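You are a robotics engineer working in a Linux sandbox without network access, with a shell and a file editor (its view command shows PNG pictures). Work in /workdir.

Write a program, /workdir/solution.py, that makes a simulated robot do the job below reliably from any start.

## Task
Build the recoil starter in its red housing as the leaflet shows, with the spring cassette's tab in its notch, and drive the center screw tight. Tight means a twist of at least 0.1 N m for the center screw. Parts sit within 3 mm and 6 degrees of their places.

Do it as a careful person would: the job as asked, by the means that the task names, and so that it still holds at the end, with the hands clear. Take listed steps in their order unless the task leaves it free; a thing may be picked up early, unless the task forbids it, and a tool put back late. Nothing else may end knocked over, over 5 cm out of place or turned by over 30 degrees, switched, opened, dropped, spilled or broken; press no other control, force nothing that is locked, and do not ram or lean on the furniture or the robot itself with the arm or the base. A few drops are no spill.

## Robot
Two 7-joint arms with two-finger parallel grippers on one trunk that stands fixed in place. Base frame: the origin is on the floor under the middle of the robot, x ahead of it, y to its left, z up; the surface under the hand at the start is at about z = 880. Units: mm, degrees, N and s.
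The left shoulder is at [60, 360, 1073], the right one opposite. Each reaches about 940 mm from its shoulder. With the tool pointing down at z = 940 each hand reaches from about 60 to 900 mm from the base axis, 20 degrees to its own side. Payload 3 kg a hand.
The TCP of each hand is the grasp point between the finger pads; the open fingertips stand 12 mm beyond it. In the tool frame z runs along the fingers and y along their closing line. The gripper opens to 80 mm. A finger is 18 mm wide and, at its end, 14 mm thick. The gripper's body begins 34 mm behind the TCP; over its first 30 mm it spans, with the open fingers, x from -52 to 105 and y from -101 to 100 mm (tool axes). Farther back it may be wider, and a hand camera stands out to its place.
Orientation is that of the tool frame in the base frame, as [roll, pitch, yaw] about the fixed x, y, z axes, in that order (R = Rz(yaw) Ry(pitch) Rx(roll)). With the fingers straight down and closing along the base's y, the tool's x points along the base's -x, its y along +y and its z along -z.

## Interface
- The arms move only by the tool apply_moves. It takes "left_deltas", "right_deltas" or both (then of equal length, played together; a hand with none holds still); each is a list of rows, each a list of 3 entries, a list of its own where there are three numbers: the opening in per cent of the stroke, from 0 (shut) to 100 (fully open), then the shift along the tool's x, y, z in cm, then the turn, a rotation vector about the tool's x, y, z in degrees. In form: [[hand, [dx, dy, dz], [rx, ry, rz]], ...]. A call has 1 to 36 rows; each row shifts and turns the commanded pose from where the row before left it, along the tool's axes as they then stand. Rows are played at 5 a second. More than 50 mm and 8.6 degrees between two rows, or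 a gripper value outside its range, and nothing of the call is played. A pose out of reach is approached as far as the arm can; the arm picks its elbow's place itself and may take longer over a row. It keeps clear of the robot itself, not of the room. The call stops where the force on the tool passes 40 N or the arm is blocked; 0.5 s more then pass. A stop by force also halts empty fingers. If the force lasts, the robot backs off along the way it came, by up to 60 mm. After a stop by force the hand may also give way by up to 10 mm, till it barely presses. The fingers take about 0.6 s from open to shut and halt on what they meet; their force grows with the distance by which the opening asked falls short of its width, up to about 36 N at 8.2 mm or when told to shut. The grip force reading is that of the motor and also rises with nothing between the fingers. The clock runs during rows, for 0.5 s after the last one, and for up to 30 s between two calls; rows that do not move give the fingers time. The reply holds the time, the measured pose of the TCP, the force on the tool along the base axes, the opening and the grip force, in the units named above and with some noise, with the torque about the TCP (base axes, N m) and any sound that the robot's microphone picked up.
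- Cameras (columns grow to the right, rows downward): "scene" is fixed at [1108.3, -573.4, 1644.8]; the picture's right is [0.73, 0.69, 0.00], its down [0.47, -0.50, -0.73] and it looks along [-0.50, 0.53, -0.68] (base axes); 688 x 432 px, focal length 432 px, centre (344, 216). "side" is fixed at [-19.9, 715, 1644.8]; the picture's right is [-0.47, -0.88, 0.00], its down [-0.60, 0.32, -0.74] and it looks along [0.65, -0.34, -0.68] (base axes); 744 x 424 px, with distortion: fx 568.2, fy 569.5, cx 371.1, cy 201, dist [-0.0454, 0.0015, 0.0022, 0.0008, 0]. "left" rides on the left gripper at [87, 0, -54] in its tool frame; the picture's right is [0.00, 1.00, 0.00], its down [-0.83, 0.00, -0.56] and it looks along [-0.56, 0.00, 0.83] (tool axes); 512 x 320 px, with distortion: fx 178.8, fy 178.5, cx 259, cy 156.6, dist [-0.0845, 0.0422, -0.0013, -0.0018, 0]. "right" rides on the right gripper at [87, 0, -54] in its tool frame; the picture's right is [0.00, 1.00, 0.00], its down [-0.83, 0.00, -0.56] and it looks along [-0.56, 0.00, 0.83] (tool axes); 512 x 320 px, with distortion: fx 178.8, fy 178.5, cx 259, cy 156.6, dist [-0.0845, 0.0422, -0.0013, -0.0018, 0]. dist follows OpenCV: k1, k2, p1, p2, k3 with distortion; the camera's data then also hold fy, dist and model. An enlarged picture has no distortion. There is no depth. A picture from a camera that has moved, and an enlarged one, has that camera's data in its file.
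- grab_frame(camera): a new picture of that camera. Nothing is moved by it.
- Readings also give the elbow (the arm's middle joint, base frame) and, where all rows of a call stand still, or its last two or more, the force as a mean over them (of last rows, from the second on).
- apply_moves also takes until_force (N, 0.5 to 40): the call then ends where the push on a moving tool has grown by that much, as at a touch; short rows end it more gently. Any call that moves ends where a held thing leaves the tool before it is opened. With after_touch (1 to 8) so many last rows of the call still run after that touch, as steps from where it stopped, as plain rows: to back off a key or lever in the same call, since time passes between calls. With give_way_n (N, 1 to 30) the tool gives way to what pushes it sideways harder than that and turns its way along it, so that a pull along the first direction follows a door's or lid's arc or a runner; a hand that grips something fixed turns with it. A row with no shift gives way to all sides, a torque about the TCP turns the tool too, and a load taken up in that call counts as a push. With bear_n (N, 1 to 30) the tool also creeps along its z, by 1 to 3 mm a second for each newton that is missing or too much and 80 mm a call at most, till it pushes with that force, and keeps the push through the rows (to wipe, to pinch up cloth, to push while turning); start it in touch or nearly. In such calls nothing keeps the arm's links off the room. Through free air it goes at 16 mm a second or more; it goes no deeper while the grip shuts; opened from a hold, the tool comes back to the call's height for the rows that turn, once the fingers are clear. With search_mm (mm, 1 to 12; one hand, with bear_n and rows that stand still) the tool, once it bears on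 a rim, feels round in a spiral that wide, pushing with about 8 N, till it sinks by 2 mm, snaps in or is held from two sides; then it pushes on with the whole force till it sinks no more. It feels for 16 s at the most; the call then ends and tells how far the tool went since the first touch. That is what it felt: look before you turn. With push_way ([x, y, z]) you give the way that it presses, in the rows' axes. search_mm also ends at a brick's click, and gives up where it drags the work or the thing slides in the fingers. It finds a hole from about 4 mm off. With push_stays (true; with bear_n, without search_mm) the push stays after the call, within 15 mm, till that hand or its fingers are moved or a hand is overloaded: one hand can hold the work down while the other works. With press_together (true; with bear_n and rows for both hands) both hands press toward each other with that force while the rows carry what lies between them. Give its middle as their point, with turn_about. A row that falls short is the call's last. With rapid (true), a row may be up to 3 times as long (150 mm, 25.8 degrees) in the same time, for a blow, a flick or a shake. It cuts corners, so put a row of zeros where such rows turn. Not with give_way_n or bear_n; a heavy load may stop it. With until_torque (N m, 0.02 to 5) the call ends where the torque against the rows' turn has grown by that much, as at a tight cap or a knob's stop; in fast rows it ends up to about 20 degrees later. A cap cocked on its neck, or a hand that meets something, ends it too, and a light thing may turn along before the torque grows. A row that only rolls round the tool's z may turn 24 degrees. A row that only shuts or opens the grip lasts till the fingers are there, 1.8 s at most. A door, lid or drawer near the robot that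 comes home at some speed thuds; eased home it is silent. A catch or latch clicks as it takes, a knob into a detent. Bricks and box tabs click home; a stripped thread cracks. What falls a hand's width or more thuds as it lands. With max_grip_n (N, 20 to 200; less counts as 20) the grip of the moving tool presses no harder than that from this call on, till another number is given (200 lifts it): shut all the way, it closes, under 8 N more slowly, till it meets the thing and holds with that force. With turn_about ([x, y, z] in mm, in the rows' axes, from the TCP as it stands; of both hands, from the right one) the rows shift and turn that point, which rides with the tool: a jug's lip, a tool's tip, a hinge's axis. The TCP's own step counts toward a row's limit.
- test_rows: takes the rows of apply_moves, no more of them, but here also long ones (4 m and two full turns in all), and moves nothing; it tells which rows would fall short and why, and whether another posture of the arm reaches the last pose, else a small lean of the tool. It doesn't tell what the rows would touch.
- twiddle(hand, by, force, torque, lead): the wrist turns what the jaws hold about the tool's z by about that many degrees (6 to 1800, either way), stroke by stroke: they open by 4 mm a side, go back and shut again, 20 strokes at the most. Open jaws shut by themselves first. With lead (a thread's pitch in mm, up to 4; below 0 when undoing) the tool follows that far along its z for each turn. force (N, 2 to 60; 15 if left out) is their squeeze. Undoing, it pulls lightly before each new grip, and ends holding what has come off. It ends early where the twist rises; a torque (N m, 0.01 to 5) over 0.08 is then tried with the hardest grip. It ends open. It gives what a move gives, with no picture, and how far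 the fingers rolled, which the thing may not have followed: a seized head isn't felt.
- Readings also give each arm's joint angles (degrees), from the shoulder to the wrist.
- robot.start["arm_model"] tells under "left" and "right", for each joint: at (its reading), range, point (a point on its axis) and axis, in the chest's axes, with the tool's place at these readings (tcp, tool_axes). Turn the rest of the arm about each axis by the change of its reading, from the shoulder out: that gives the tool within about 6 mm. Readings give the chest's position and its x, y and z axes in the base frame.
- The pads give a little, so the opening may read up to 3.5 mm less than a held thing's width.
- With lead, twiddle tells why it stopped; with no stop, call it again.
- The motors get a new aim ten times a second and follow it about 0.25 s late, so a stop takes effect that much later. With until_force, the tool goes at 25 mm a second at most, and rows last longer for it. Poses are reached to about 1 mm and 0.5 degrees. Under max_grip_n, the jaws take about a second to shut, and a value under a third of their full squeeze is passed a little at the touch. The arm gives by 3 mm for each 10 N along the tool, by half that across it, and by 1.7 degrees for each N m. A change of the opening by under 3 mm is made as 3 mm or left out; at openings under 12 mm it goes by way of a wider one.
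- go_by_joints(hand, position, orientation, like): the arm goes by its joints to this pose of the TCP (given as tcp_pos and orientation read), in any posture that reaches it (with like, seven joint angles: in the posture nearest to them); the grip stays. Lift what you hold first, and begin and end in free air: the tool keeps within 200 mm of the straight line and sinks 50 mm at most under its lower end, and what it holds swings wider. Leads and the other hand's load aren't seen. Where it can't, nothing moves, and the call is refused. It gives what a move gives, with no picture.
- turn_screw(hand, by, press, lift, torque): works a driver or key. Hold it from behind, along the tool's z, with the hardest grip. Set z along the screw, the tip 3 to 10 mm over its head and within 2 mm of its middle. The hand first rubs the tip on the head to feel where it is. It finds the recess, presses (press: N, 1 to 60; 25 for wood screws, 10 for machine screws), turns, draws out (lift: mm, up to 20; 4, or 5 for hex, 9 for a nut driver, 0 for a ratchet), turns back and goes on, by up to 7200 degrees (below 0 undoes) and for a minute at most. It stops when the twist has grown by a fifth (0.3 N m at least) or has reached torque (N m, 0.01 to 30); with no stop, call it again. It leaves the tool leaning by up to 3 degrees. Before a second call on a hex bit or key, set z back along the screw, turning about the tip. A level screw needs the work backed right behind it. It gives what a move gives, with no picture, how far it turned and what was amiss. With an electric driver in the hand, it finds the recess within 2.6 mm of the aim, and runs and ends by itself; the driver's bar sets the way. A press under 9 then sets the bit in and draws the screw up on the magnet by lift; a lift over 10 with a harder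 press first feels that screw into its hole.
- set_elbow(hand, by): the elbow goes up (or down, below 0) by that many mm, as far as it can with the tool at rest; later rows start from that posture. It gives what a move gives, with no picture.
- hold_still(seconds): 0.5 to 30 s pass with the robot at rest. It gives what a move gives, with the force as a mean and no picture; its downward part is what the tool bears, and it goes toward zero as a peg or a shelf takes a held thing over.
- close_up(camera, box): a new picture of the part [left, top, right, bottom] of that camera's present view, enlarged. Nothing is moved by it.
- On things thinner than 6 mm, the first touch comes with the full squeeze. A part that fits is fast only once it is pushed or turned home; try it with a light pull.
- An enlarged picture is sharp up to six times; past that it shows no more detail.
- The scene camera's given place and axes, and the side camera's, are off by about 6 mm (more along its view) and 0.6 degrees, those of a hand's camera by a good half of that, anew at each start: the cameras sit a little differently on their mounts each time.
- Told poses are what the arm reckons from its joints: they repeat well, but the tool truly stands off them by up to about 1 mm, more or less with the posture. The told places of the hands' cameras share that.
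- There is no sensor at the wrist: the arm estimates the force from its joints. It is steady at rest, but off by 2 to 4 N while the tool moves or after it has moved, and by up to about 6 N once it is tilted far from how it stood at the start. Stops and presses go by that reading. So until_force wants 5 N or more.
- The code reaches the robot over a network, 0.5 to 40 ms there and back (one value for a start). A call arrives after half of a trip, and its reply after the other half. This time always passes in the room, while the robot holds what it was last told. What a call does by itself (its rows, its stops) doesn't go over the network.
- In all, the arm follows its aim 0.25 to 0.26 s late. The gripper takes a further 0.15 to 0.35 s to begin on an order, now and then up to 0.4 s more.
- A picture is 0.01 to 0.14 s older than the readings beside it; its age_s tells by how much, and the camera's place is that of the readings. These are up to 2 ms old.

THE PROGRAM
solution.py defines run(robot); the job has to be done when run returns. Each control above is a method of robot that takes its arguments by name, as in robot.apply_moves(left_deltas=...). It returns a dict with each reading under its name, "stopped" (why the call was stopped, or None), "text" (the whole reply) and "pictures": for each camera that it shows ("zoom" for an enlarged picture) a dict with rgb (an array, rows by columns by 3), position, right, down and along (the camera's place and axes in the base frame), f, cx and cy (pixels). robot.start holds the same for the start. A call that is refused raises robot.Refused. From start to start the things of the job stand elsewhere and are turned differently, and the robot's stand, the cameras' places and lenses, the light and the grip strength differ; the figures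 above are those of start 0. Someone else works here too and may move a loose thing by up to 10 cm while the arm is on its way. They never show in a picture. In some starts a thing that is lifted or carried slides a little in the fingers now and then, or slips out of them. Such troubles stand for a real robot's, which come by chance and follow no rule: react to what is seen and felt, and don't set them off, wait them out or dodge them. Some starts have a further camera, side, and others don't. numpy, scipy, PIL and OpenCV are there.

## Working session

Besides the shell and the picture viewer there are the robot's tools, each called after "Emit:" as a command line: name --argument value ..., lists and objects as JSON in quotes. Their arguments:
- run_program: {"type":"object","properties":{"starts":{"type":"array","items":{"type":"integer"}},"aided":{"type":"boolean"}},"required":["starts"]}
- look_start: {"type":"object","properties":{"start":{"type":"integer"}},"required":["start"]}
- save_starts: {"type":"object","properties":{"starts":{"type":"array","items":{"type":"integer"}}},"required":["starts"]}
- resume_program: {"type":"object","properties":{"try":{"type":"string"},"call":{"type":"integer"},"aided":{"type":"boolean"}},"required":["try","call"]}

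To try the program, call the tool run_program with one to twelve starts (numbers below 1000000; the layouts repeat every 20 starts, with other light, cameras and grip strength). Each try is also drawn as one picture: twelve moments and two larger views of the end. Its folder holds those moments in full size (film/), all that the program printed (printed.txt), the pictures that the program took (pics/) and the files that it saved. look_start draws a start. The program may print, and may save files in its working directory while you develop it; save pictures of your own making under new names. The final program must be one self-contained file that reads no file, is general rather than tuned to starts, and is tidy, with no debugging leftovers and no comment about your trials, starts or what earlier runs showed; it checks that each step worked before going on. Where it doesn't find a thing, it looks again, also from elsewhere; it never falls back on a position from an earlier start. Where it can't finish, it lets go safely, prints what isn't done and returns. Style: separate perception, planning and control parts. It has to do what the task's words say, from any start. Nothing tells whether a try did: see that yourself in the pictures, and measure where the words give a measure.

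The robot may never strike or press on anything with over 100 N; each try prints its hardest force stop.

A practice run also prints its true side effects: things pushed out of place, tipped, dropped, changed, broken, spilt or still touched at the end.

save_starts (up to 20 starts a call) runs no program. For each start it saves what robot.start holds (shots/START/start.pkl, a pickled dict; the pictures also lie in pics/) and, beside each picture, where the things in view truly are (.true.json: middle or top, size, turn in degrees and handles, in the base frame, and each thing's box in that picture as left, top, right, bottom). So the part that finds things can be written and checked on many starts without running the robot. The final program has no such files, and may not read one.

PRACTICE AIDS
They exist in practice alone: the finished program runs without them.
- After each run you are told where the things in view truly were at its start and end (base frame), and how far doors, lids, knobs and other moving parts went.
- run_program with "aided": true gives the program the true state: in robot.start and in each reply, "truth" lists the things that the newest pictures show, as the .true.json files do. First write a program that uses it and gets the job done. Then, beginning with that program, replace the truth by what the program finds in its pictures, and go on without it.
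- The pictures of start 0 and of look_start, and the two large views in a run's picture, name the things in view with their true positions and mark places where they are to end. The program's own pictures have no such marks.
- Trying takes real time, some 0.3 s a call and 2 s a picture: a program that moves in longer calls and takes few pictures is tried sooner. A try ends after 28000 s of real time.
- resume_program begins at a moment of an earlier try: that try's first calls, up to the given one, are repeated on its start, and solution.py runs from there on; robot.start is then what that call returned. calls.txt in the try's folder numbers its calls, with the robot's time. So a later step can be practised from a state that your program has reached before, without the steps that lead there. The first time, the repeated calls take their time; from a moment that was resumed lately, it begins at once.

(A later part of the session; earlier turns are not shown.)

```bash
cd /workdir; cat -n dev/src/e_control.py | sed -n 1,470p
```

```text
     1	
     2	
     3	# ---------------------------------------------------------------------------
     4	# Control: the arms, and the steps of the job
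     5	# ---------------------------------------------------------------------------
     6	
     7	PATIENCE = 30     # for the setbacks in one step
     8	LIKELY = 0.3      # a wide view's likeness that is worth a closer look
     9	PLAUSIBLE = 0.42  # the support at which a thing may be what is looked for
    10	DISTINCT = 0.56   # the support that no look-alike reaches
    11	CERTAIN = 0.5     # the support at which a thing that is followed is believed to be there
    12	FAINT = 0.35      # below this support, it is not where it was expected
    13	ASIDES = (-55, 55)
    14	OUT_OF_REACH = 'out of reach'
    15	PECKS = np.vstack([np.zeros(3), 0.7 * heading(np.array([0, 120, 240])), 1.3 * heading(np.array([60, 180, 300]))])
    16	
    17	
    18	class Setback(Exception):
    19	    """Something went wrong that another attempt may mend."""
    20	    weight = 1
    21	
    22	
    23	class Stuck(Setback):
    24	    """A thing cannot be found, or cannot be got at."""
    25	    weight = 6
    26	
    27	    def __init__(self, item, trouble):
    28	        super().__init__(f'the {item.part.name} {trouble}')
    29	        self.item = item
    30	
    31	
    32	class Slid(Setback):
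    33	    """What a part is to go onto is not where it was."""
    34	
    35	    def __init__(self, item):
    36	        super().__init__(f'the {item.part.name} is no longer where it was')
    37	
    38	
    39	class Unfinished(Exception):
    40	    """The job cannot go on."""
    41	
    42	
    43	class Body:
    44	    """The robot, with the newest of each of its readings."""
    45	
    46	    def __init__(self, robot):
    47	        self.robot, self.readings = robot, dict(robot.start)
    48	
    49	    def call(self, control, **arguments):
    50	        try:
    51	            reply = getattr(self.robot, control)(**arguments)
    52	        except self.robot.Refused as refusal:
    53	            raise Setback(f'{control} was refused: {refusal}') from refusal
    54	        self.readings.update(reply)
    55	        return reply
    56	
    57	
    58	@dataclass
    59	class Hold:
    60	    """What a hand holds: its pose in the tool frame, the opening on it, and where it came from."""
    61	    item: Item
    62	    frame: np.ndarray
    63	    opening: float
    64	    source: np.ndarray
    65	
    66	
    67	class Arm:
    68	    """One arm with its gripper and its camera."""
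    69	
    70	    def __init__(self, body, side):
    71	        self.body, self.side = body, side
    72	        self.lens = body.robot.start['pictures'][side]
    73	        self.told_mount = inverse(self.pose) @ camera_pose(self.lens)
    74	        self.mount, self.white = self.told_mount, None
    75	        self.aim, self.gap, self.hold = self.pose, self.opening, None
    76	
    77	    def reading(self, name):
    78	        return self.body.readings[f'{self.side}_{name}']
    79	
    80	    @property
    81	    def pose(self):
    82	        turn = Rotation.from_euler('xyz', self.reading('orientation'), degrees=True)
    83	        return pose(self.reading('tcp_pos'), turn.as_rotvec(degrees=True))
    84	
    85	    @property
    86	    def opening(self):
    87	        return self.reading('opening')
    88	
    89	    @property
    90	    def load(self):
    91	        """Points all over what the hand holds, in the tool frame."""
    92	        return placed(self.hold.frame, self.hold.item.part.shape.hull) if self.hold else np.zeros((0, 3))
    93	
    94	    def row(self, shift=(0, 0, 0), turn=(0, 0, 0)):
    95	        return [float(min(100, 100 * self.gap / FULL_OPENING)), [float(v) / 10 for v in shift], [float(v) for v in turn]]
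    96	
    97	    def play(self, rows, end=None, **options):
    98	        """Plays rows that lead to this end and tells why they stopped, if they did; a lost load is a setback."""
    99	        reply = self.body.call('apply_moves', **{f'{self.side}_deltas': rows}, **options)
   100	        end = self.aim if end is None else end
   101	        short, off = OUT_OF_REACH in reply['text'], max(difference(end, self.pose)) > 4
   102	        stopped = reply['stopped'] or (OUT_OF_REACH if short and off else None)
   103	        self.aim = self.pose if stopped or short or off or 'bear_n' in options else end
   104	        if self.hold and (self.opening < self.hold.opening - 4 or 'left the tool' in (stopped or '')):
   105	            item, self.hold = self.hold.item, None
   106	            item.pose = None
   107	            item.whereabouts = origin(self.pose)
   108	            self.grip(self.opening + SPARE)
   109	            raise Setback(f'the {item.part.name} slipped out of the fingers')
   110	        return stopped
   111	
   112	    def move(self, *tools, step=40.0, swing=8.0, **options):
   113	        """Goes through these tool poses in straight lines; the step and the swing are per row."""
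   114	        while tools:
   115	            tools = [tool for leg in zip((self.aim, *tools), tools) for tool in between(*leg, step, swing)]
   116	            chunk, tools = tools[:36], tools[36:]
   117	            changes = [inverse(start) @ end for start, end in zip((self.aim, *chunk), chunk)]
   118	            stopped = self.play([self.row(origin(change), turn_of(change)) for change in changes], chunk[-1], **options)
   119	            if stopped:
   120	                return stopped
   121	        return None
   122	
   123	    def shift(self, offset, **options):
   124	        return self.move(shifted(self.aim, offset), **options)
   125	
   126	    def rise(self, height):
   127	        """Goes straight up by this much, however hard the tool was pushed down before."""
   128	        tool = shifted(self.pose, height * UP)
   129	        for _ in range(3):
   130	            if origin(self.pose)[2] < origin(tool)[2] - 4:
   131	                self.move(tool, step=2)
   132	
   133	    def settle(self, tool, point=FINGERTIP * UP):
   134	        """Goes to a pose and works off the error at one point of the tool.
   135	
   136	        Each correction comes with a small rise, which frees the joints' friction.
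   137	        """
   138	        if self.move(tool, step=5, until_force=15):
   139	            self.shift(5 * UP)
   140	            raise Setback(f'the {self.side} hand met something')
   141	        for _ in range(5):
   142	            miss, turn = point_in(tool, point) - point_in(self.pose, point), turn_of(tool @ inverse(self.pose))
   143	            if length(miss[:2]) < 0.25 and abs(miss[2]) < 0.6 and length(turn) < 0.6:
   144	                break
   145	            better = shifted(turned(self.aim, 0.7 * turn * (length(turn) > 0.3), point_in(self.aim, point)), 0.7 * miss)
   146	            self.move(shifted(better, 3 * UP), better)
   147	        if difference(self.pose, tool)[0] > 3:
   148	            raise Setback(f'the {self.side} hand did not get to its place')
   149	        self.aim = tool
   150	
   151	    def grip(self, gap, **options):
   152	        """Opens or shuts the fingers and waits till they stand still."""
   153	        self.gap = gap
   154	        for _ in range(4):
   155	            before = self.opening
   156	            self.play([self.row()] * 3, **options)
   157	            if abs(self.opening - before) < 0.3 or abs(self.opening - gap) < 1:
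   158	                break
   159	
   160	    def pause(self):
   161	        """Stands still for a moment, and so notices a lost load."""
   162	        self.play([self.row()])
   163	
   164	    def release(self, gap):
   165	        self.hold = None
   166	        self.grip(gap)
   167	
   168	    def twiddle(self, turns, lead):
   169	        """Turns what stands between the fingers; tells whether it became too hard."""
   170	        reply = self.body.call('twiddle', hand=self.side, by=float(360 * turns), lead=lead, force=15)
   171	        self.aim, self.gap = self.pose, self.opening
   172	        return 'too hard' in reply['text']
   173	
   174	    @property
   175	    def wound_up(self):
   176	        """Whether the upper arm has turned over, which leaves the shoulder little room to move."""
   177	        return abs(self.reading('joint angles')[2]) > 75
   178	
   179	    def unwind(self, tool):
   180	        """Goes by the joints to this pose, in the posture that the arm had at first."""
   181	        orientation = Rotation.from_matrix(tool[:3, :3]).as_euler('xyz', degrees=True)
   182	        self.body.call('go_by_joints', hand=self.side, position=origin(tool).tolist(), orientation=orientation.tolist(),
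   183	                       like=list(self.body.robot.start[f'{self.side}_joint angles']))
   184	        self.aim = self.pose
   185	
   186	    @property
   187	    def torque(self):
   188	        """The twist on the hand about the vertical."""
   189	        return self.reading('moment')[2]
   190	
   191	    def picture(self, point, radius):
   192	        """An enlarged picture of what is round a point."""
   193	        local = point_in(inverse(self.pose @ self.mount), point)
   194	        flat = np.clip(local[:2] / max(local[2], 20), -1.3, 1.3)
   195	        k1, k2 = self.lens.get('dist', (0, 0))[:2]
   196	        centre = [self.lens['cx'], self.lens['cy']] + self.lens['f'] * flat * (1 + k1 * flat @ flat + k2 * (flat @ flat) ** 2)
   197	        size = np.array(self.lens['rgb'].shape[1::-1])
   198	        half = size / 2 * np.clip(2 * radius * self.lens['f'] * np.hypot(1, flat[1]) / max(local[2], 20) / size[1], 1 / 6, 1)
   199	        centre = np.clip(centre, half, size - half)
   200	        box = [int(round(value)) for value in (*(centre - half), *(centre + half))]
   201	        return self.body.call('close_up', camera=self.side, box=box)['pictures']['zoom']
   202	
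   203	    @property
   204	    def fingers(self):
   205	        """The fingers, as things that block a view."""
   206	        return [(finger_shape(self.opening), self.pose @ FINGER_AXES)]
   207	
   208	    def view(self, point, radius):
   209	        picture = self.picture(point, radius)
   210	        return View(picture, camera_pose(picture) @ inverse(self.told_mount) @ self.mount, self.white, self.fingers)
   211	
   212	    def calibrate(self):
   213	        """Learns from the fingers how the camera sits; tells whether they showed well."""
   214	        pictures, openings = [], []
   215	        for gap, sides in ((76, (-44, 44)), (18, (0,))):
   216	            self.grip(gap)
   217	            pictures += [self.picture(point_in(self.pose, (0, side, 2)), 16.5) for side in sides]
   218	            openings += [self.opening] * len(sides)
   219	        self.mount, self.white, support = calibrate(pictures, openings, self.told_mount)
   220	        self.gap = FULL_OPENING
   221	        return support > CERTAIN
   222	
   223	
   224	class Crew:
   225	    """Both arms, on routes over the kit and out of each other's way."""
   226	
   227	    def __init__(self, robot):
   228	        self.body, self.bench = Body(robot), Bench()
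   229	        self.planner = Planner(robot.start, self.bench)
   230	        self.arms = {side: Arm(self.body, side) for side in self.planner.reach}
   231	
   232	    def reach(self, arm):
   233	        return self.planner.reach[arm.side]
   234	
   235	    def other(self, arm):
   236	        return next(other for other in self.arms.values() if other is not arm)
   237	
   238	    def nearer(self, point):
   239	        """Of the free arms, the one nearer to the point."""
   240	        arm = self.arms[self.planner.nearer_arm(point)]
   241	        return self.other(arm) if arm.hold else arm
   242	
   243	    def cross(self, arm, tool):
   244	        """Rises, crosses over to a tool pose and sinks to it; tells why it stopped, if it did."""
   245	        route = self.reach(arm).route(arm.aim, tool, self.bench.top + 10, arm.load)
   246	        pace = {'step': 25, 'swing': 5} if arm.hold else {}
   247	        for leg, options in ((route[:1], {'step': 15}), (route[1:-1], pace), (route[-1:], {'step': 10})):
   248	            stopped = sum(difference(arm.aim, leg[-1])) > 1.5 and arm.move(*leg, **options)
   249	            if stopped:
   250	                return stopped
   251	        return None
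   252	
   253	    def travel(self, arm, tool, alone=True):
   254	        """Goes to a tool pose; where the arm falls short, it draws in and goes on from there."""
   255	        if alone:
   256	            self.park(self.other(arm), self.planner.intrudes(arm.side, tool))
   257	        if alone and not arm.hold:
   258	            self.unwind(arm)
   259	        for _ in range(3):
   260	            stopped = self.cross(arm, tool)
   261	            if stopped != OUT_OF_REACH:
   262	                break
   263	            arm.move(self.reach(arm).within(shifted(arm.aim, 10 * UP), 30), step=10)
   264	            self.unwind(arm)
   265	        if stopped:
   266	            arm.shift(30 * UP, step=5)
   267	            raise Setback(f'the {arm.side} hand was stopped on its way')
   268	
   269	    def unwind(self, arm):
   270	        """Gives a wound-up arm its plain posture again, well away from everything."""
   271	        if arm.wound_up:
   272	            retreat = self.planner.retreat(arm.side)
   273	            self.cross(arm, retreat)
   274	            if origin(arm.pose)[2] > self.bench.level + 160:
   275	                with suppress(Setback):
   276	                    arm.unwind(retreat)
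   277	
   278	    def park(self, arm, far=False):
   279	        places = [self.planner.parking(arm.side), self.planner.retreat(arm.side)][far:]
   280	        if arm.hold:
   281	            places = [self.planner.waiting(arm.side, arm.aim, arm.load)]
   282	        if all(difference(arm.aim, place)[0] > 30 for place in places):
   283	            self.travel(arm, places[0], alone=False)
   284	
   285	
   286	class Scout:
   287	    """Moves the cameras about, and keeps the bench's poses up to date."""
   288	
   289	    def __init__(self, crew):
   290	        self.crew, self.bench, self.planner = crew, crew.bench, crew.planner
   291	
   292	    def calibrate(self):
   293	        for arm in self.crew.arms.values():
   294	            for yaw, lean in ((0, -30), (40, -10), (-40, -10)):
   295	                self.crew.travel(arm, pointing_down(origin(self.planner.parking(arm.side)), yaw, lean), alone=False)
   296	                if arm.calibrate():
   297	                    break
   298	
   299	    def views(self, arm, point, radii, height=CLEAR_HEIGHT + FINGERTIP, asides=ASIDES):
   300	        """Views of a point, of each radius, from each side."""
   301	        views = []
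   302	        for aside in np.subtract(asides, self.planner.beyond(point, SIDE_ROOM - np.ptp(asides) / 2)):
   303	            self.crew.travel(arm, self.planner.viewpoint(arm.side, point, height, aside))
   304	            views += [arm.view(point, radius) for radius in radii]
   305	        return views
   306	
   307	    def overview(self, spot, radius=130):
   308	        return self.views(self.crew.nearer(spot), spot, [radius], LOOKOUT_HEIGHT, [0])[0]
   309	
   310	    def examine(self, item, frame, tidy):
   311	        """Has a close look at what seems to be the item in this pose."""
   312	        part, middle = item.part, point_in(frame, item.part.shape.middle)
   313	        views = self.views(self.crew.nearer(middle), middle, [min(part.shape.radius + 15, 115)])
   314	        found = identify(part, tidy, views, frame, self.bench.besides(item), self.bench.ground)
   315	        if part is HOUSING:
   316	            found.pose = oriented_housing(views, found.pose)
   317	        if any(length(mirage - middle) < part.shape.radius + 20 for mirage in item.mirages):
   318	            found.support -= 0.15
   319	        found.support += 0.15 * self.bench.beside_reel(item, found.pose) - self.bench.is_twin(item, found.pose)
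   320	        return found
   321	
   322	    def pick_out(self, item, views, tidy):
   323	        """Examines what looks most like the item in these wide views; returns the best fit."""
   324	        bench, best = self.bench, Fit(None, 0.0)
   325	        guesses = [pair for view in views for pair in guess(item.part, tidy, view, bench.table, bench.besides(item), bench.ground)
   326	                   if pair[1] > LIKELY and self.planner.in_reach(origin(pair[0]))]
   327	        for frame, _ in sorted(guesses, key=lambda pair: -pair[1])[:6]:
   328	            with suppress(Setback):
   329	                best = max(best, self.examine(item, frame, tidy))
   330	            if best.support > DISTINCT:
   331	                break
   332	        return best
   333	
   334	    def search(self, item, spots, tidy=False):
   335	        """Looks over these spots until the item is found.
   336	
   337	        The longer that takes, the less support will do; but a sighting far from where the item was lost counts less.
   338	        """
   339	        item.pose, best = None, Fit(None, 0.0)
   340	        for count, spot in enumerate(spots):
   341	            with suppress(Setback):
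   342	                found = self.pick_out(item, [self.overview(spot)], tidy)
   343	                if found.pose is not None and item.whereabouts is not None:
   344	                    found.support -= np.clip((length((origin(found.pose) - item.whereabouts)[:2]) - 150) / 1500, 0, 0.1)
   345	                best = max(best, found)
   346	            if best.support > max(DISTINCT - 0.025 * count, PLAUSIBLE):
   347	                item.pose, item.doubtful = best.pose, best.support < DISTINCT
   348	                return
   349	        item.mirages = []
   350	        raise Stuck(item, 'is nowhere to be seen')
   351	
   352	    def locate(self, item):
   353	        """Finds the item where it was last seen, or else round about."""
   354	        if item.seated and self.confirm(item):
   355	            return
   356	        if item.pose is not None:
   357	            if not item.doubtful:
   358	                item.whereabouts = item.middle
   359	            found = self.examine(item, item.pose, item.untouched)
   360	            stayed = length(point_in(found.pose, item.part.shape.middle) - item.middle) < 4
   361	            if found.support > (PLAUSIBLE if stayed else DISTINCT):
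   362	                item.pose = found.pose
   363	                return
   364	        self.search(item, self.planner.lookouts(origin(self.bench.housing.pose) if item.whereabouts is None else item.whereabouts))
   365	
   366	    def survey(self):
   367	        """Finds the housing, and then what lies beside it, from large to small."""
   368	        picture = self.crew.body.robot.start['pictures']['scene']
   369	        hints = guess(HOUSING, True, View(picture, camera_pose(picture), np.full(3, 200)), TABLE_HEIGHT, [], [])
   370	        spots = [origin(frame) for frame, _ in hints if self.planner.in_reach(origin(frame))]
   371	        self.search(self.bench.housing, spots[:2] + self.planner.lookouts(self.planner.straight_ahead), True)
   372	        views = [self.overview(origin(self.bench.housing.pose) + side * 200 * Y) for side in (1, -1)]
   373	        for item in sorted(self.bench.items[1:], key=lambda item: -item.part.shape.radius):
   374	            found = self.pick_out(item, views, True)
   375	            item.pose = found.pose if found.support > PLAUSIBLE else None
   376	        self.bench.share_out_pawls()
   377	
   378	    def refit_base(self, item, views, frame):
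   379	        """Measures what the item sits on or is to sit on, with the item in this pose."""
   380	        base, others = item.base, [*self.bench.besides(item.base, item), (item.part.shape, frame)]
   381	        found = track(base.part.shape, views, levelled(base.pose), others, (1.5, 1.5, 0.3, 1.5 * bool(base.part.period)))
   382	        if found.support < CERTAIN:
   383	            raise Slid(base)
   384	        self.bench.update_assembly(base, found.pose)
   385	
   386	    def inspect(self, item):
   387	        """Measures an item that was put on its seat, and what it sits on; tells whether it showed there."""
   388	        part, housing, views = item.part, self.bench.housing, []
   389	        for aside in ASIDES:
   390	            pair = self.views(self.crew.nearer(item.middle), item.middle, (part.shape.radius + 10, 88), asides=[aside])
   391	            align(pair, HOUSING.shape, housing.pose, self.bench.besides(housing))
   392	            views += pair
   393	        if item.base is not housing:
   394	            self.refit_base(item, views, item.pose)
   395	        others = self.bench.besides(item)
   396	        found = track(part.at_rest(item.pose), views, item.pose, others, (1.5, 2, 2, 3 * bool(part.period)))
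   397	        found = respun(part, views, found, others)
   398	        item.pose = found.pose
   399	        return found.support > CERTAIN
   400	
   401	    def confirm(self, item):
   402	        """Looks whether the item sits in its place."""
   403	        item.seated = True
   404	        try:
   405	            item.seated = self.inspect(item) and item.sits()
   406	        except Setback:
   407	            item.seated = False
   408	        return item.seated
   409	
   410	    def follow_board(self):
   411	        """Looks whether the housing is still where it was; if not, the whole board has slid."""
   412	        before = self.bench.housing.pose
   413	        frame = slid_housing(self.overview(origin(before), 190), before)
   414	        views = self.views(self.crew.nearer(origin(frame)), origin(frame) + 30 * UP, [100])
   415	        found = track(RIM, views, frame, [], (3, 0.5, 0.1, 3))
   416	        if found.support > CERTAIN and sum(difference(found.pose, before)) > 3:
   417	            change = found.pose @ inverse(before)
   418	            self.bench.move_board(change)
   419	            for hold in filter(None, (arm.hold for arm in self.crew.arms.values())):
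   420	                hold.source = change @ hold.source
   421	
   422	    def measure_fit(self, arm):
   423	        """With an item held over its seat, measures both."""
   424	        item = arm.hold.item
   425	        frame = arm.pose @ arm.hold.frame
   426	        views = [arm.view(origin(frame), max(item.part.shape.radius + 8, 22)),
   427	                 arm.view(item.base.middle * [1, 1, 0] + origin(item.goal(frame)) * UP, min(item.base.part.shape.radius + 5, 85))]
   428	        found = track(item.part.shape, views, frame, self.bench.besides(item), (1.2, 1, 2, 2 * (item.part.period > 0)))
   429	        if found.support > FAINT:
   430	            arm.hold.frame = inverse(arm.pose) @ found.pose
   431	        self.refit_base(item, views, arm.pose @ arm.hold.frame)
   432	
   433	    def measure_bit(self, arm):
   434	        """With the other hand's camera, measures the held driver's tip against the screw's head."""
   435	        helper, plate, screw = self.crew.other(arm), self.bench.plate, self.bench.screw
   436	        frame, views = arm.pose @ arm.hold.frame, []
   437	        for tool in self.planner.side_views(helper.side, screw.middle):
   438	            self.crew.travel(helper, tool, alone=False)
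   439	            views.append(helper.view(origin(frame) + 8 * UP, 38))
   440	            if not align(views[-1:], PLATE.shape, plate.pose, [(SCREW.standing, screw.pose)]):
   441	                raise Slid(plate)
   442	            align(views[-1:], SCREW.standing, screw.pose, [], 0.3)
   443	        bit = track(DRIVER.shape, views, frame, [], (4, 2, 1.5, 0))
   444	        if bit.support < FAINT:
   445	            raise Setback('the bit does not show over the screw')
   446	        pads = point_in(frame, DRIVING_JAW.point)
   447	        frame = turned(frame, swing(origin(frame) - pads, origin(bit.pose) - pads), pads)
   448	        arm.hold.frame = inverse(arm.pose) @ moved_to(frame, origin(bit.pose))
   449	
   450	
   451	class Builder:
   452	    """The steps of the job."""
   453	
   454	    def __init__(self, robot):
   455	        self.crew = Crew(robot)
   456	        self.bench, self.planner, self.scout = self.crew.bench, self.crew.planner, Scout(self.crew)
   457	        self.shaken = False
   458	
   459	    def steps(self):
   460	        """What is to be done, in order: its name and the method that does it."""
   461	        return [('find the kit', self.find_kit),
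   462	                *((f'fit the {item.part.name}', partial(self.assemble, item)) for item in self.bench.steps),
   463	                ('run the screw in', self.run_in),
   464	                ('drive the screw tight', self.tighten),
   465	                ('put the screwdriver back', self.put_driver_back)]
   466	
   467	    def persist(self, step):
   468	        patience, mishap = PATIENCE, None
   469	        while patience > 0:
   470	            try:
```

```bash
cd /workdir; cat -n dev/src/e_control.py | sed -n 470,800p
```

```text
   470	            try:
   471	                if mishap:
   472	                    self.recover(mishap)
   473	                return step()
   474	            except Setback as setback:
   475	                patience, mishap = patience - setback.weight, setback
   476	        raise Unfinished(f'too much went wrong, and now {mishap}')
   477	
   478	    def recover(self, mishap):
   479	        """Frees the hands and finds the board again; that comes first if the board may have slid."""
   480	        print(f'Trying again: {mishap}.')
   481	        self.shaken = True
   482	        if not isinstance(mishap, Slid):
   483	            self.let_go()
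   484	        if self.bench.housing.pose is not None:
   485	            self.scout.follow_board()
   486	        self.let_go()
   487	
   488	    def let_go(self):
   489	        """Puts back whatever a hand still holds or, failing that, lays it down where the hand is."""
   490	        for arm in self.crew.arms.values():
   491	            with suppress(Setback):
   492	                if arm.hold:
   493	                    self.set_down(arm, arm.hold.source)
   494	            with suppress(Setback):
   495	                if arm.hold:
   496	                    arm.shift((self.bench.table - lowest(arm.hold.item.part.shape, arm.pose @ arm.hold.frame)) * UP,
   497	                              step=3, until_force=6)
   498	                    self.release(arm)
   499	
   500	    def withdraw(self):
   501	        self.let_go()
   502	        for arm in self.crew.arms.values():
   503	            with suppress(Setback):
   504	                self.crew.park(arm)
   505	
   506	    def find_kit(self):
   507	        self.scout.calibrate()
   508	        self.scout.survey()
   509	
   510	    def close_on(self, arm, item, frame, plan, away, others, slack):
   511	        """From a short way off: a last look at the item, then the fingers go round it and shut.
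   512	
   513	        Returns the item's pose as seen.
   514	        """
   515	        part = item.part
   516	        views = [arm.view(point_in(frame, part.shape.middle), min(part.shape.radius + 10, 100))]
   517	        seen = track(part.at_rest(frame), views, frame, others, slack)
   518	        if seen.support < FAINT and views[0].unblocked(placed(frame, part.shape.core), others).mean() < 0.4:
   519	            seen.pose = frame
   520	        elif seen.support < FAINT or difference(seen.pose @ plan.grasp, frame @ plan.grasp)[0] > 6 + part.shape.radius / 25:
   521	            item.mirages.append(point_in(frame, part.shape.middle))
   522	            raise Setback(f'the {part.name} is no longer where it was')
   523	        tool = seen.pose @ plan.grasp
   524	        item.refused.append(tool)
   525	        arm.settle(shifted(tool, 14 * away))
   526	        stopped = arm.move(tool, step=2, until_force=8)
   527	        if not stopped or difference(arm.pose, tool)[0] < 3:
   528	            if stopped:
   529	                arm.shift(away)
   530	            arm.grip(0, max_grip_n=part.grip)
   531	            if -plan.shrink < arm.opening - plan.width < 2:
   532	                item.refused, item.mirages = [], []
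   533	                return seen.pose
   534	            arm.grip(min(arm.opening, plan.width) + SPARE)
   535	        arm.shift(15 * away, step=4)
   536	        raise Setback(f'the fingers did not get a hold on the {part.name}')
   537	
   538	    def take(self, item, plan):
   539	        """Picks the item up as planned; returns the arm."""
   540	        arm = self.crew.arms[plan.side]
   541	        arm.gap, away = plan.width + SPARE, way_out(item.pose @ plan.grasp)
   542	        item.refused.append(item.pose @ plan.grasp)
   543	        self.crew.travel(arm, shifted(item.pose @ plan.grasp, APPROACH * away))
   544	        item.refused.pop()
   545	        frame = self.close_on(arm, item, item.pose, plan, away, self.bench.besides(item), (1.2, 0.7, 0.5, 2 * (item.part.period > 0)))
   546	        arm.hold = Hold(item, inverse(arm.pose) @ frame, arm.opening, frame)
   547	        item.pose, item.seated, item.doubtful = None, False, False
   548	        item.home = frame if item.home is None else item.home
   549	        arm.shift(16 * UP, step=4)
   550	        return arm
   551	
   552	    def pass_on(self, giver, plan):
   553	        """Holds the item out for the other hand, which takes it over; returns that arm."""
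   554	        hold, taker, onward = giver.hold, self.crew.other(giver), plan.onward
   555	        shape = hold.item.part.shape
   556	        self.crew.travel(giver, plan.goal @ inverse(hold.frame))
   557	        frame = giver.pose @ hold.frame
   558	        tool, taker.gap = frame @ onward.grasp, onward.width + SPARE
   559	        self.crew.travel(taker, tool @ pose(-STAND_OFF * UP), alone=False)
   560	        try:
   561	            taker.move(tool @ pose(-APPROACH * UP), step=12)
   562	            giver.pause()
   563	            frame = self.close_on(taker, hold.item, frame, onward, -axis(tool), giver.fingers, (1.5, 1.5, 3, 3))
   564	        except Setback:
   565	            taker.move(tool @ pose(-STAND_OFF * UP), step=12)
   566	            raise
   567	        upright = moved_to(onward.goal, origin(hold.source))
   568	        upright = shifted(upright, (lowest(shape, hold.source) - lowest(shape, upright)) * UP)
   569	        taker.hold = Hold(hold.item, inverse(taker.pose) @ frame, taker.opening, upright)
   570	        giver.release(plan.width + SPARE)
   571	        giver.move(giver.aim @ pose(-20 * UP), step=4)
   572	        giver.move(giver.aim @ pose(-STAND_OFF * UP), step=15)
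   573	        return taker
   574	
   575	    def release(self, arm):
   576	        """Opens a little and rises off the item."""
   577	        item = arm.hold.item
   578	        item.pose, item.refused = arm.pose @ arm.hold.frame, []
   579	        arm.release(arm.hold.opening + 7)
   580	        arm.shift(15 * UP, step=4)
   581	
   582	    def set_down(self, arm, frame):
   583	        tool = frame @ inverse(arm.hold.frame)
   584	        self.crew.travel(arm, shifted(tool, 18 * UP))
   585	        arm.settle(shifted(tool, 14 * UP))
   586	        arm.move(shifted(tool, -4 * UP), step=2, until_force=6)
   587	        self.release(arm)
   588	
   589	    def lay_out(self, item):
   590	        """Lays the item back in its old place, or else out in the open; tells whether there was a way to."""
   591	        homeward = item.home is not None and not item.at_home() and (item.part.standing is None or tilt_of(item.pose) < 10)
   592	        plan = homeward and self.planner.homing(item) or self.planner.removal(item)
   593	        if plan:
   594	            self.set_down(self.take(item, plan), plan.goal)
   595	        return plan is not None
   596	
   597	    def push_clear(self, item):
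   598	        """Pushes or drags the item toward the open with shut fingers; tells whether there was a way to."""
   599	        plan = self.planner.nudge(item)
   600	        if plan is None:
   601	            return False
   602	        arm, start = self.crew.arms[plan.side], item.pose @ plan.grasp
   603	        arm.gap = plan.width
   604	        item.nudged.append(start)
   605	        self.crew.travel(arm, shifted(start, APPROACH * UP))
   606	        arm.settle(shifted(start, 14 * UP))
   607	        if arm.move(start, step=2, until_force=8):
   608	            arm.shift(-plan.press * UP)
   609	        arm.shift(origin(plan.goal) - origin(item.pose), step=3, until_force=10)
   610	        arm.shift(15 * UP, step=4)
   611	        item.pose, item.whereabouts, item.refused = None, origin(plan.goal), []
   612	        return True
   613	
   614	    def get_at(self, item):
   615	        """Finds the item, and pushes it elsewhere where the fingers keep failing on it."""
   616	        self.scout.locate(item)
   617	        if self.bench.beside_reel(item, item.pose):
   618	            raise Stuck(item, 'has fallen in beside the reel')
   619	        if len(item.refused) > 2 and self.push_clear(item):
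   620	            self.get_at(item)
   621	        elif len(item.refused) > 4:
   622	            item.refused = []
   623	            raise Stuck(item, 'gives the fingers no hold')
   624	
   625	    def move_aside(self, item):
   626	        if not (self.lay_out(item) or self.push_clear(item)):
   627	            raise Stuck(item, 'cannot be taken as it lies')
   628	
   629	    def fetch(self, item, planning):
   630	        """Finds the item and picks it up, after moving it if it lies badly; returns the arm and the plan."""
   631	        for _ in range(4):
   632	            self.get_at(item)
   633	            plan = planning(item)
   634	            if plan:
   635	                return self.take(item, plan), plan
   636	            self.move_aside(item)
   637	        raise Setback(f'the {item.part.name} still lies badly')
   638	
   639	    def take_out(self, item):
   640	        """Brings the item out of the housing, if it is in there."""
   641	        for _ in range(4):
   642	            if self.bench.may_be_inside(item):
   643	                self.get_at(item)
   644	            if not self.bench.may_be_inside(item):
   645	                item.buried = False
   646	                return
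   647	            self.move_aside(item)
   648	        raise Setback(f'the {item.part.name} is still in the housing')
   649	
   650	    def push_home(self, arm, goal):
   651	        """Pushes the held item down, afresh from where it catches while that helps; returns how proud it stays."""
   652	        heights = [origin(arm.pose @ arm.hold.frame)[2] - origin(goal)[2]]
   653	        for _ in range(3):
   654	            stopped = arm.shift(-(heights[-1] + 3.5) * UP, step=1.5, until_force=8)
   655	            heights.append(origin(arm.pose @ arm.hold.frame)[2] - origin(goal)[2])
   656	            if not stopped or heights[-1] < 2 or heights[-2] - heights[-1] < 4:
   657	                break
   658	        return heights[-1]
   659	
   660	    def insert(self, arm, goal):
   661	        """Lines the held item up over its seat and pushes it home."""
   662	        item = arm.hold.item
   663	        self.crew.travel(arm, shifted(goal @ inverse(arm.hold.frame), (item.part.entry + 7) * UP))
   664	        for count, peck in enumerate(PECKS):
   665	            self.scout.measure_fit(arm)
   666	            goal = item.goal(arm.pose @ arm.hold.frame)
   667	            tool = shifted(goal @ inverse(arm.hold.frame), peck)
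   668	            arm.settle(shifted(tool, (item.part.entry + 3) * UP), origin(arm.hold.frame))
   669	            proud = self.push_home(arm, goal)
   670	            if proud < min(0.55 * item.part.entry, 2 + count / 2):
   671	                arm.move(shifted(item.goal(goal, exact=True) @ inverse(arm.hold.frame), max(proud, 0) * UP), step=1)
   672	                return
   673	            arm.move(shifted(tool, (item.part.entry + 7) * UP), step=4)
   674	        raise Setback(f'the {item.part.name} does not go in')
   675	
   676	    def fit(self, item):
   677	        """Brings one part to its seat, after clearing what is in its way, and checks that it sits there."""
   678	        for cover in self.bench.above(item):
   679	            self.take_out(cover)
   680	        if not item.untouched:
   681	            self.scout.locate(item)
   682	            if item.sits() and self.scout.confirm(item):
   683	                return
   684	        arm, plan = self.fetch(item, self.planner.delivery)
   685	        if plan.onward:
   686	            arm, plan = self.pass_on(arm, plan), plan.onward
   687	        self.insert(arm, plan.goal)
   688	        self.release(arm)
   689	        if not self.scout.confirm(item):
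   690	            raise Setback(f'the {item.part.name} does not sit in its place')
   691	
   692	    def dig_out(self):
   693	        """Takes out all that is on the reel, the reel, and then what has fallen in beside it."""
   694	        for item in sorted(self.bench.above(self.bench.cassette), key=lambda item: item.buried):
   695	            self.take_out(item)
   696	
   697	    def assemble(self, last):
   698	        """Fits the parts that do not sit yet, in their order, up to this one."""
   699	        steps = self.bench.steps
   700	        try:
   701	            if self.shaken:
   702	                for item in self.bench.exposed:
   703	                    self.scout.confirm(item)
   704	                self.shaken = any(item.home is not None and not item.seated for item in steps)
   705	            if any(item.buried for item in steps):
   706	                self.dig_out()
   707	            for item in steps[:steps.index(last) + 1]:
   708	                if not item.seated:
   709	                    self.fit(item)
   710	        except Stuck as stuck:
   711	            stuck.item.forget_if_doubtful()
   712	            stuck.item.buried |= self.bench.reel.seated and self.bench.may_be_inside(stuck.item)
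   713	            raise
   714	
   715	    def run_in(self):
   716	        """Turns the screw down with the fingers."""
   717	        if not self.bench.screw.seated:
   718	            self.assemble(self.bench.screw)
   719	        arm = self.crew.nearer(self.bench.screw.middle)
   720	        for _ in range(8):
   721	            arm.gap = SCREW.jaws[0].width + SPARE
   722	            self.crew.travel(arm, shifted(self.planner.over_screw(arm.side), 14 * UP))
   723	            self.scout.refit_base(self.bench.screw, [arm.view(self.bench.plate.middle, 32)], self.bench.screw.pose)
   724	            left, tool = self.bench.thread_left, self.planner.over_screw(arm.side)
   725	            arm.settle(shifted(tool, 7 * UP))
   726	            arm.move(tool, step=2, until_force=8)
   727	            hard = arm.twiddle(min(left / PITCH + 0.7, 2.7), PITCH)
   728	            arm.shift(12 * UP, step=4)
   729	            self.bench.screw.pose = shifted(self.bench.screw.pose, -min(left, 2.7 * PITCH) * UP)
   730	            self.bench.screw.seated = self.scout.inspect(self.bench.screw)
   731	            if not self.bench.screw.seated:
   732	                raise Setback('the screw does not show in its hole')
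   733	            if self.bench.thread_left < (1.0 if hard else 0.3):
   734	                return
   735	        raise Unfinished('the screw does not run in')
   736	
   737	    def tighten(self):
   738	        arm, plan = self.fetch(self.bench.driver, lambda driver: self.planner.driving(driver.pose))
   739	        for _ in range(8):
   740	            self.stand_on_screw(arm, plan.goal)
   741	            if self.stroke(arm):
   742	                self.crew.park(self.crew.other(arm))
   743	                return
   744	        raise Setback('the screw does not get tight')
   745	
   746	    def stand_on_screw(self, arm, goal):
   747	        """Sets the held driver upright, with its tip on the middle of the screw's head."""
   748	        self.crew.travel(arm, shifted(goal @ inverse(arm.hold.frame), 14 * UP), alone=False)
   749	        for _ in range(4):
   750	            self.scout.measure_bit(arm)
   751	            miss = origin(goal) - origin(arm.pose @ arm.hold.frame)
   752	            arm.settle(shifted(goal @ inverse(arm.hold.frame), 5 * UP), origin(arm.hold.frame))
   753	            if length(miss[:2]) < 1.2:
   754	                break
   755	        if not arm.shift(-12 * UP, step=1, until_force=6):
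   756	            raise Setback('the bit does not meet the screw')
   757	
   758	    def stroke(self, arm):
   759	        """Turns the driver on under a light push and lifts it off; tells whether the screw was tight."""
   760	        tip, down = origin(arm.hold.frame).tolist(), (-UP @ arm.pose[:3, :3]).tolist()
   761	
   762	        def turn(angle):
   763	            rows = [arm.row(turn=np.multiply(down, angle / 4))] * 4 + [arm.row()] * 2
   764	            arm.play(rows, turn_about=tip, bear_n=10, push_way=down)
   765	            return arm.torque
   766	
   767	        idle = loaded = turn(0)
   768	        for _ in range(round(STROKE / 6)):
   769	            loaded = turn(6)
   770	            if loaded > idle + 2.2 * TIGHT:
   771	                break
   772	        turn(-6)
   773	        arm.rise(15)
   774	        return loaded - arm.torque > TIGHT
   775	
   776	    def put_driver_back(self):
   777	        driver = self.bench.driver
   778	        self.let_go()
   779	        for _ in range(3):
   780	            self.scout.follow_board()
   781	            self.scout.locate(driver)
   782	            if driver.at_home():
   783	                return
   784	            arm, plan = self.fetch(driver, self.planner.homing)
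   785	            self.set_down(arm, plan.goal)
   786	        raise Unfinished('the screwdriver does not stay in its place')
   787	
   788	
   789	def run(robot):
   790	    builder = Builder(robot)
   791	    steps = builder.steps()
   792	    try:
   793	        while steps:
   794	            builder.persist(steps[0][1])
   795	            del steps[0]
   796	        print('The starter is built and its screw is tight.')
   797	    except Unfinished as reason:
   798	        print(f'Stopped: {reason}. Not done: {", ".join(name for name, _ in steps)}.')
   799	    finally:
   800	        builder.withdraw()
```

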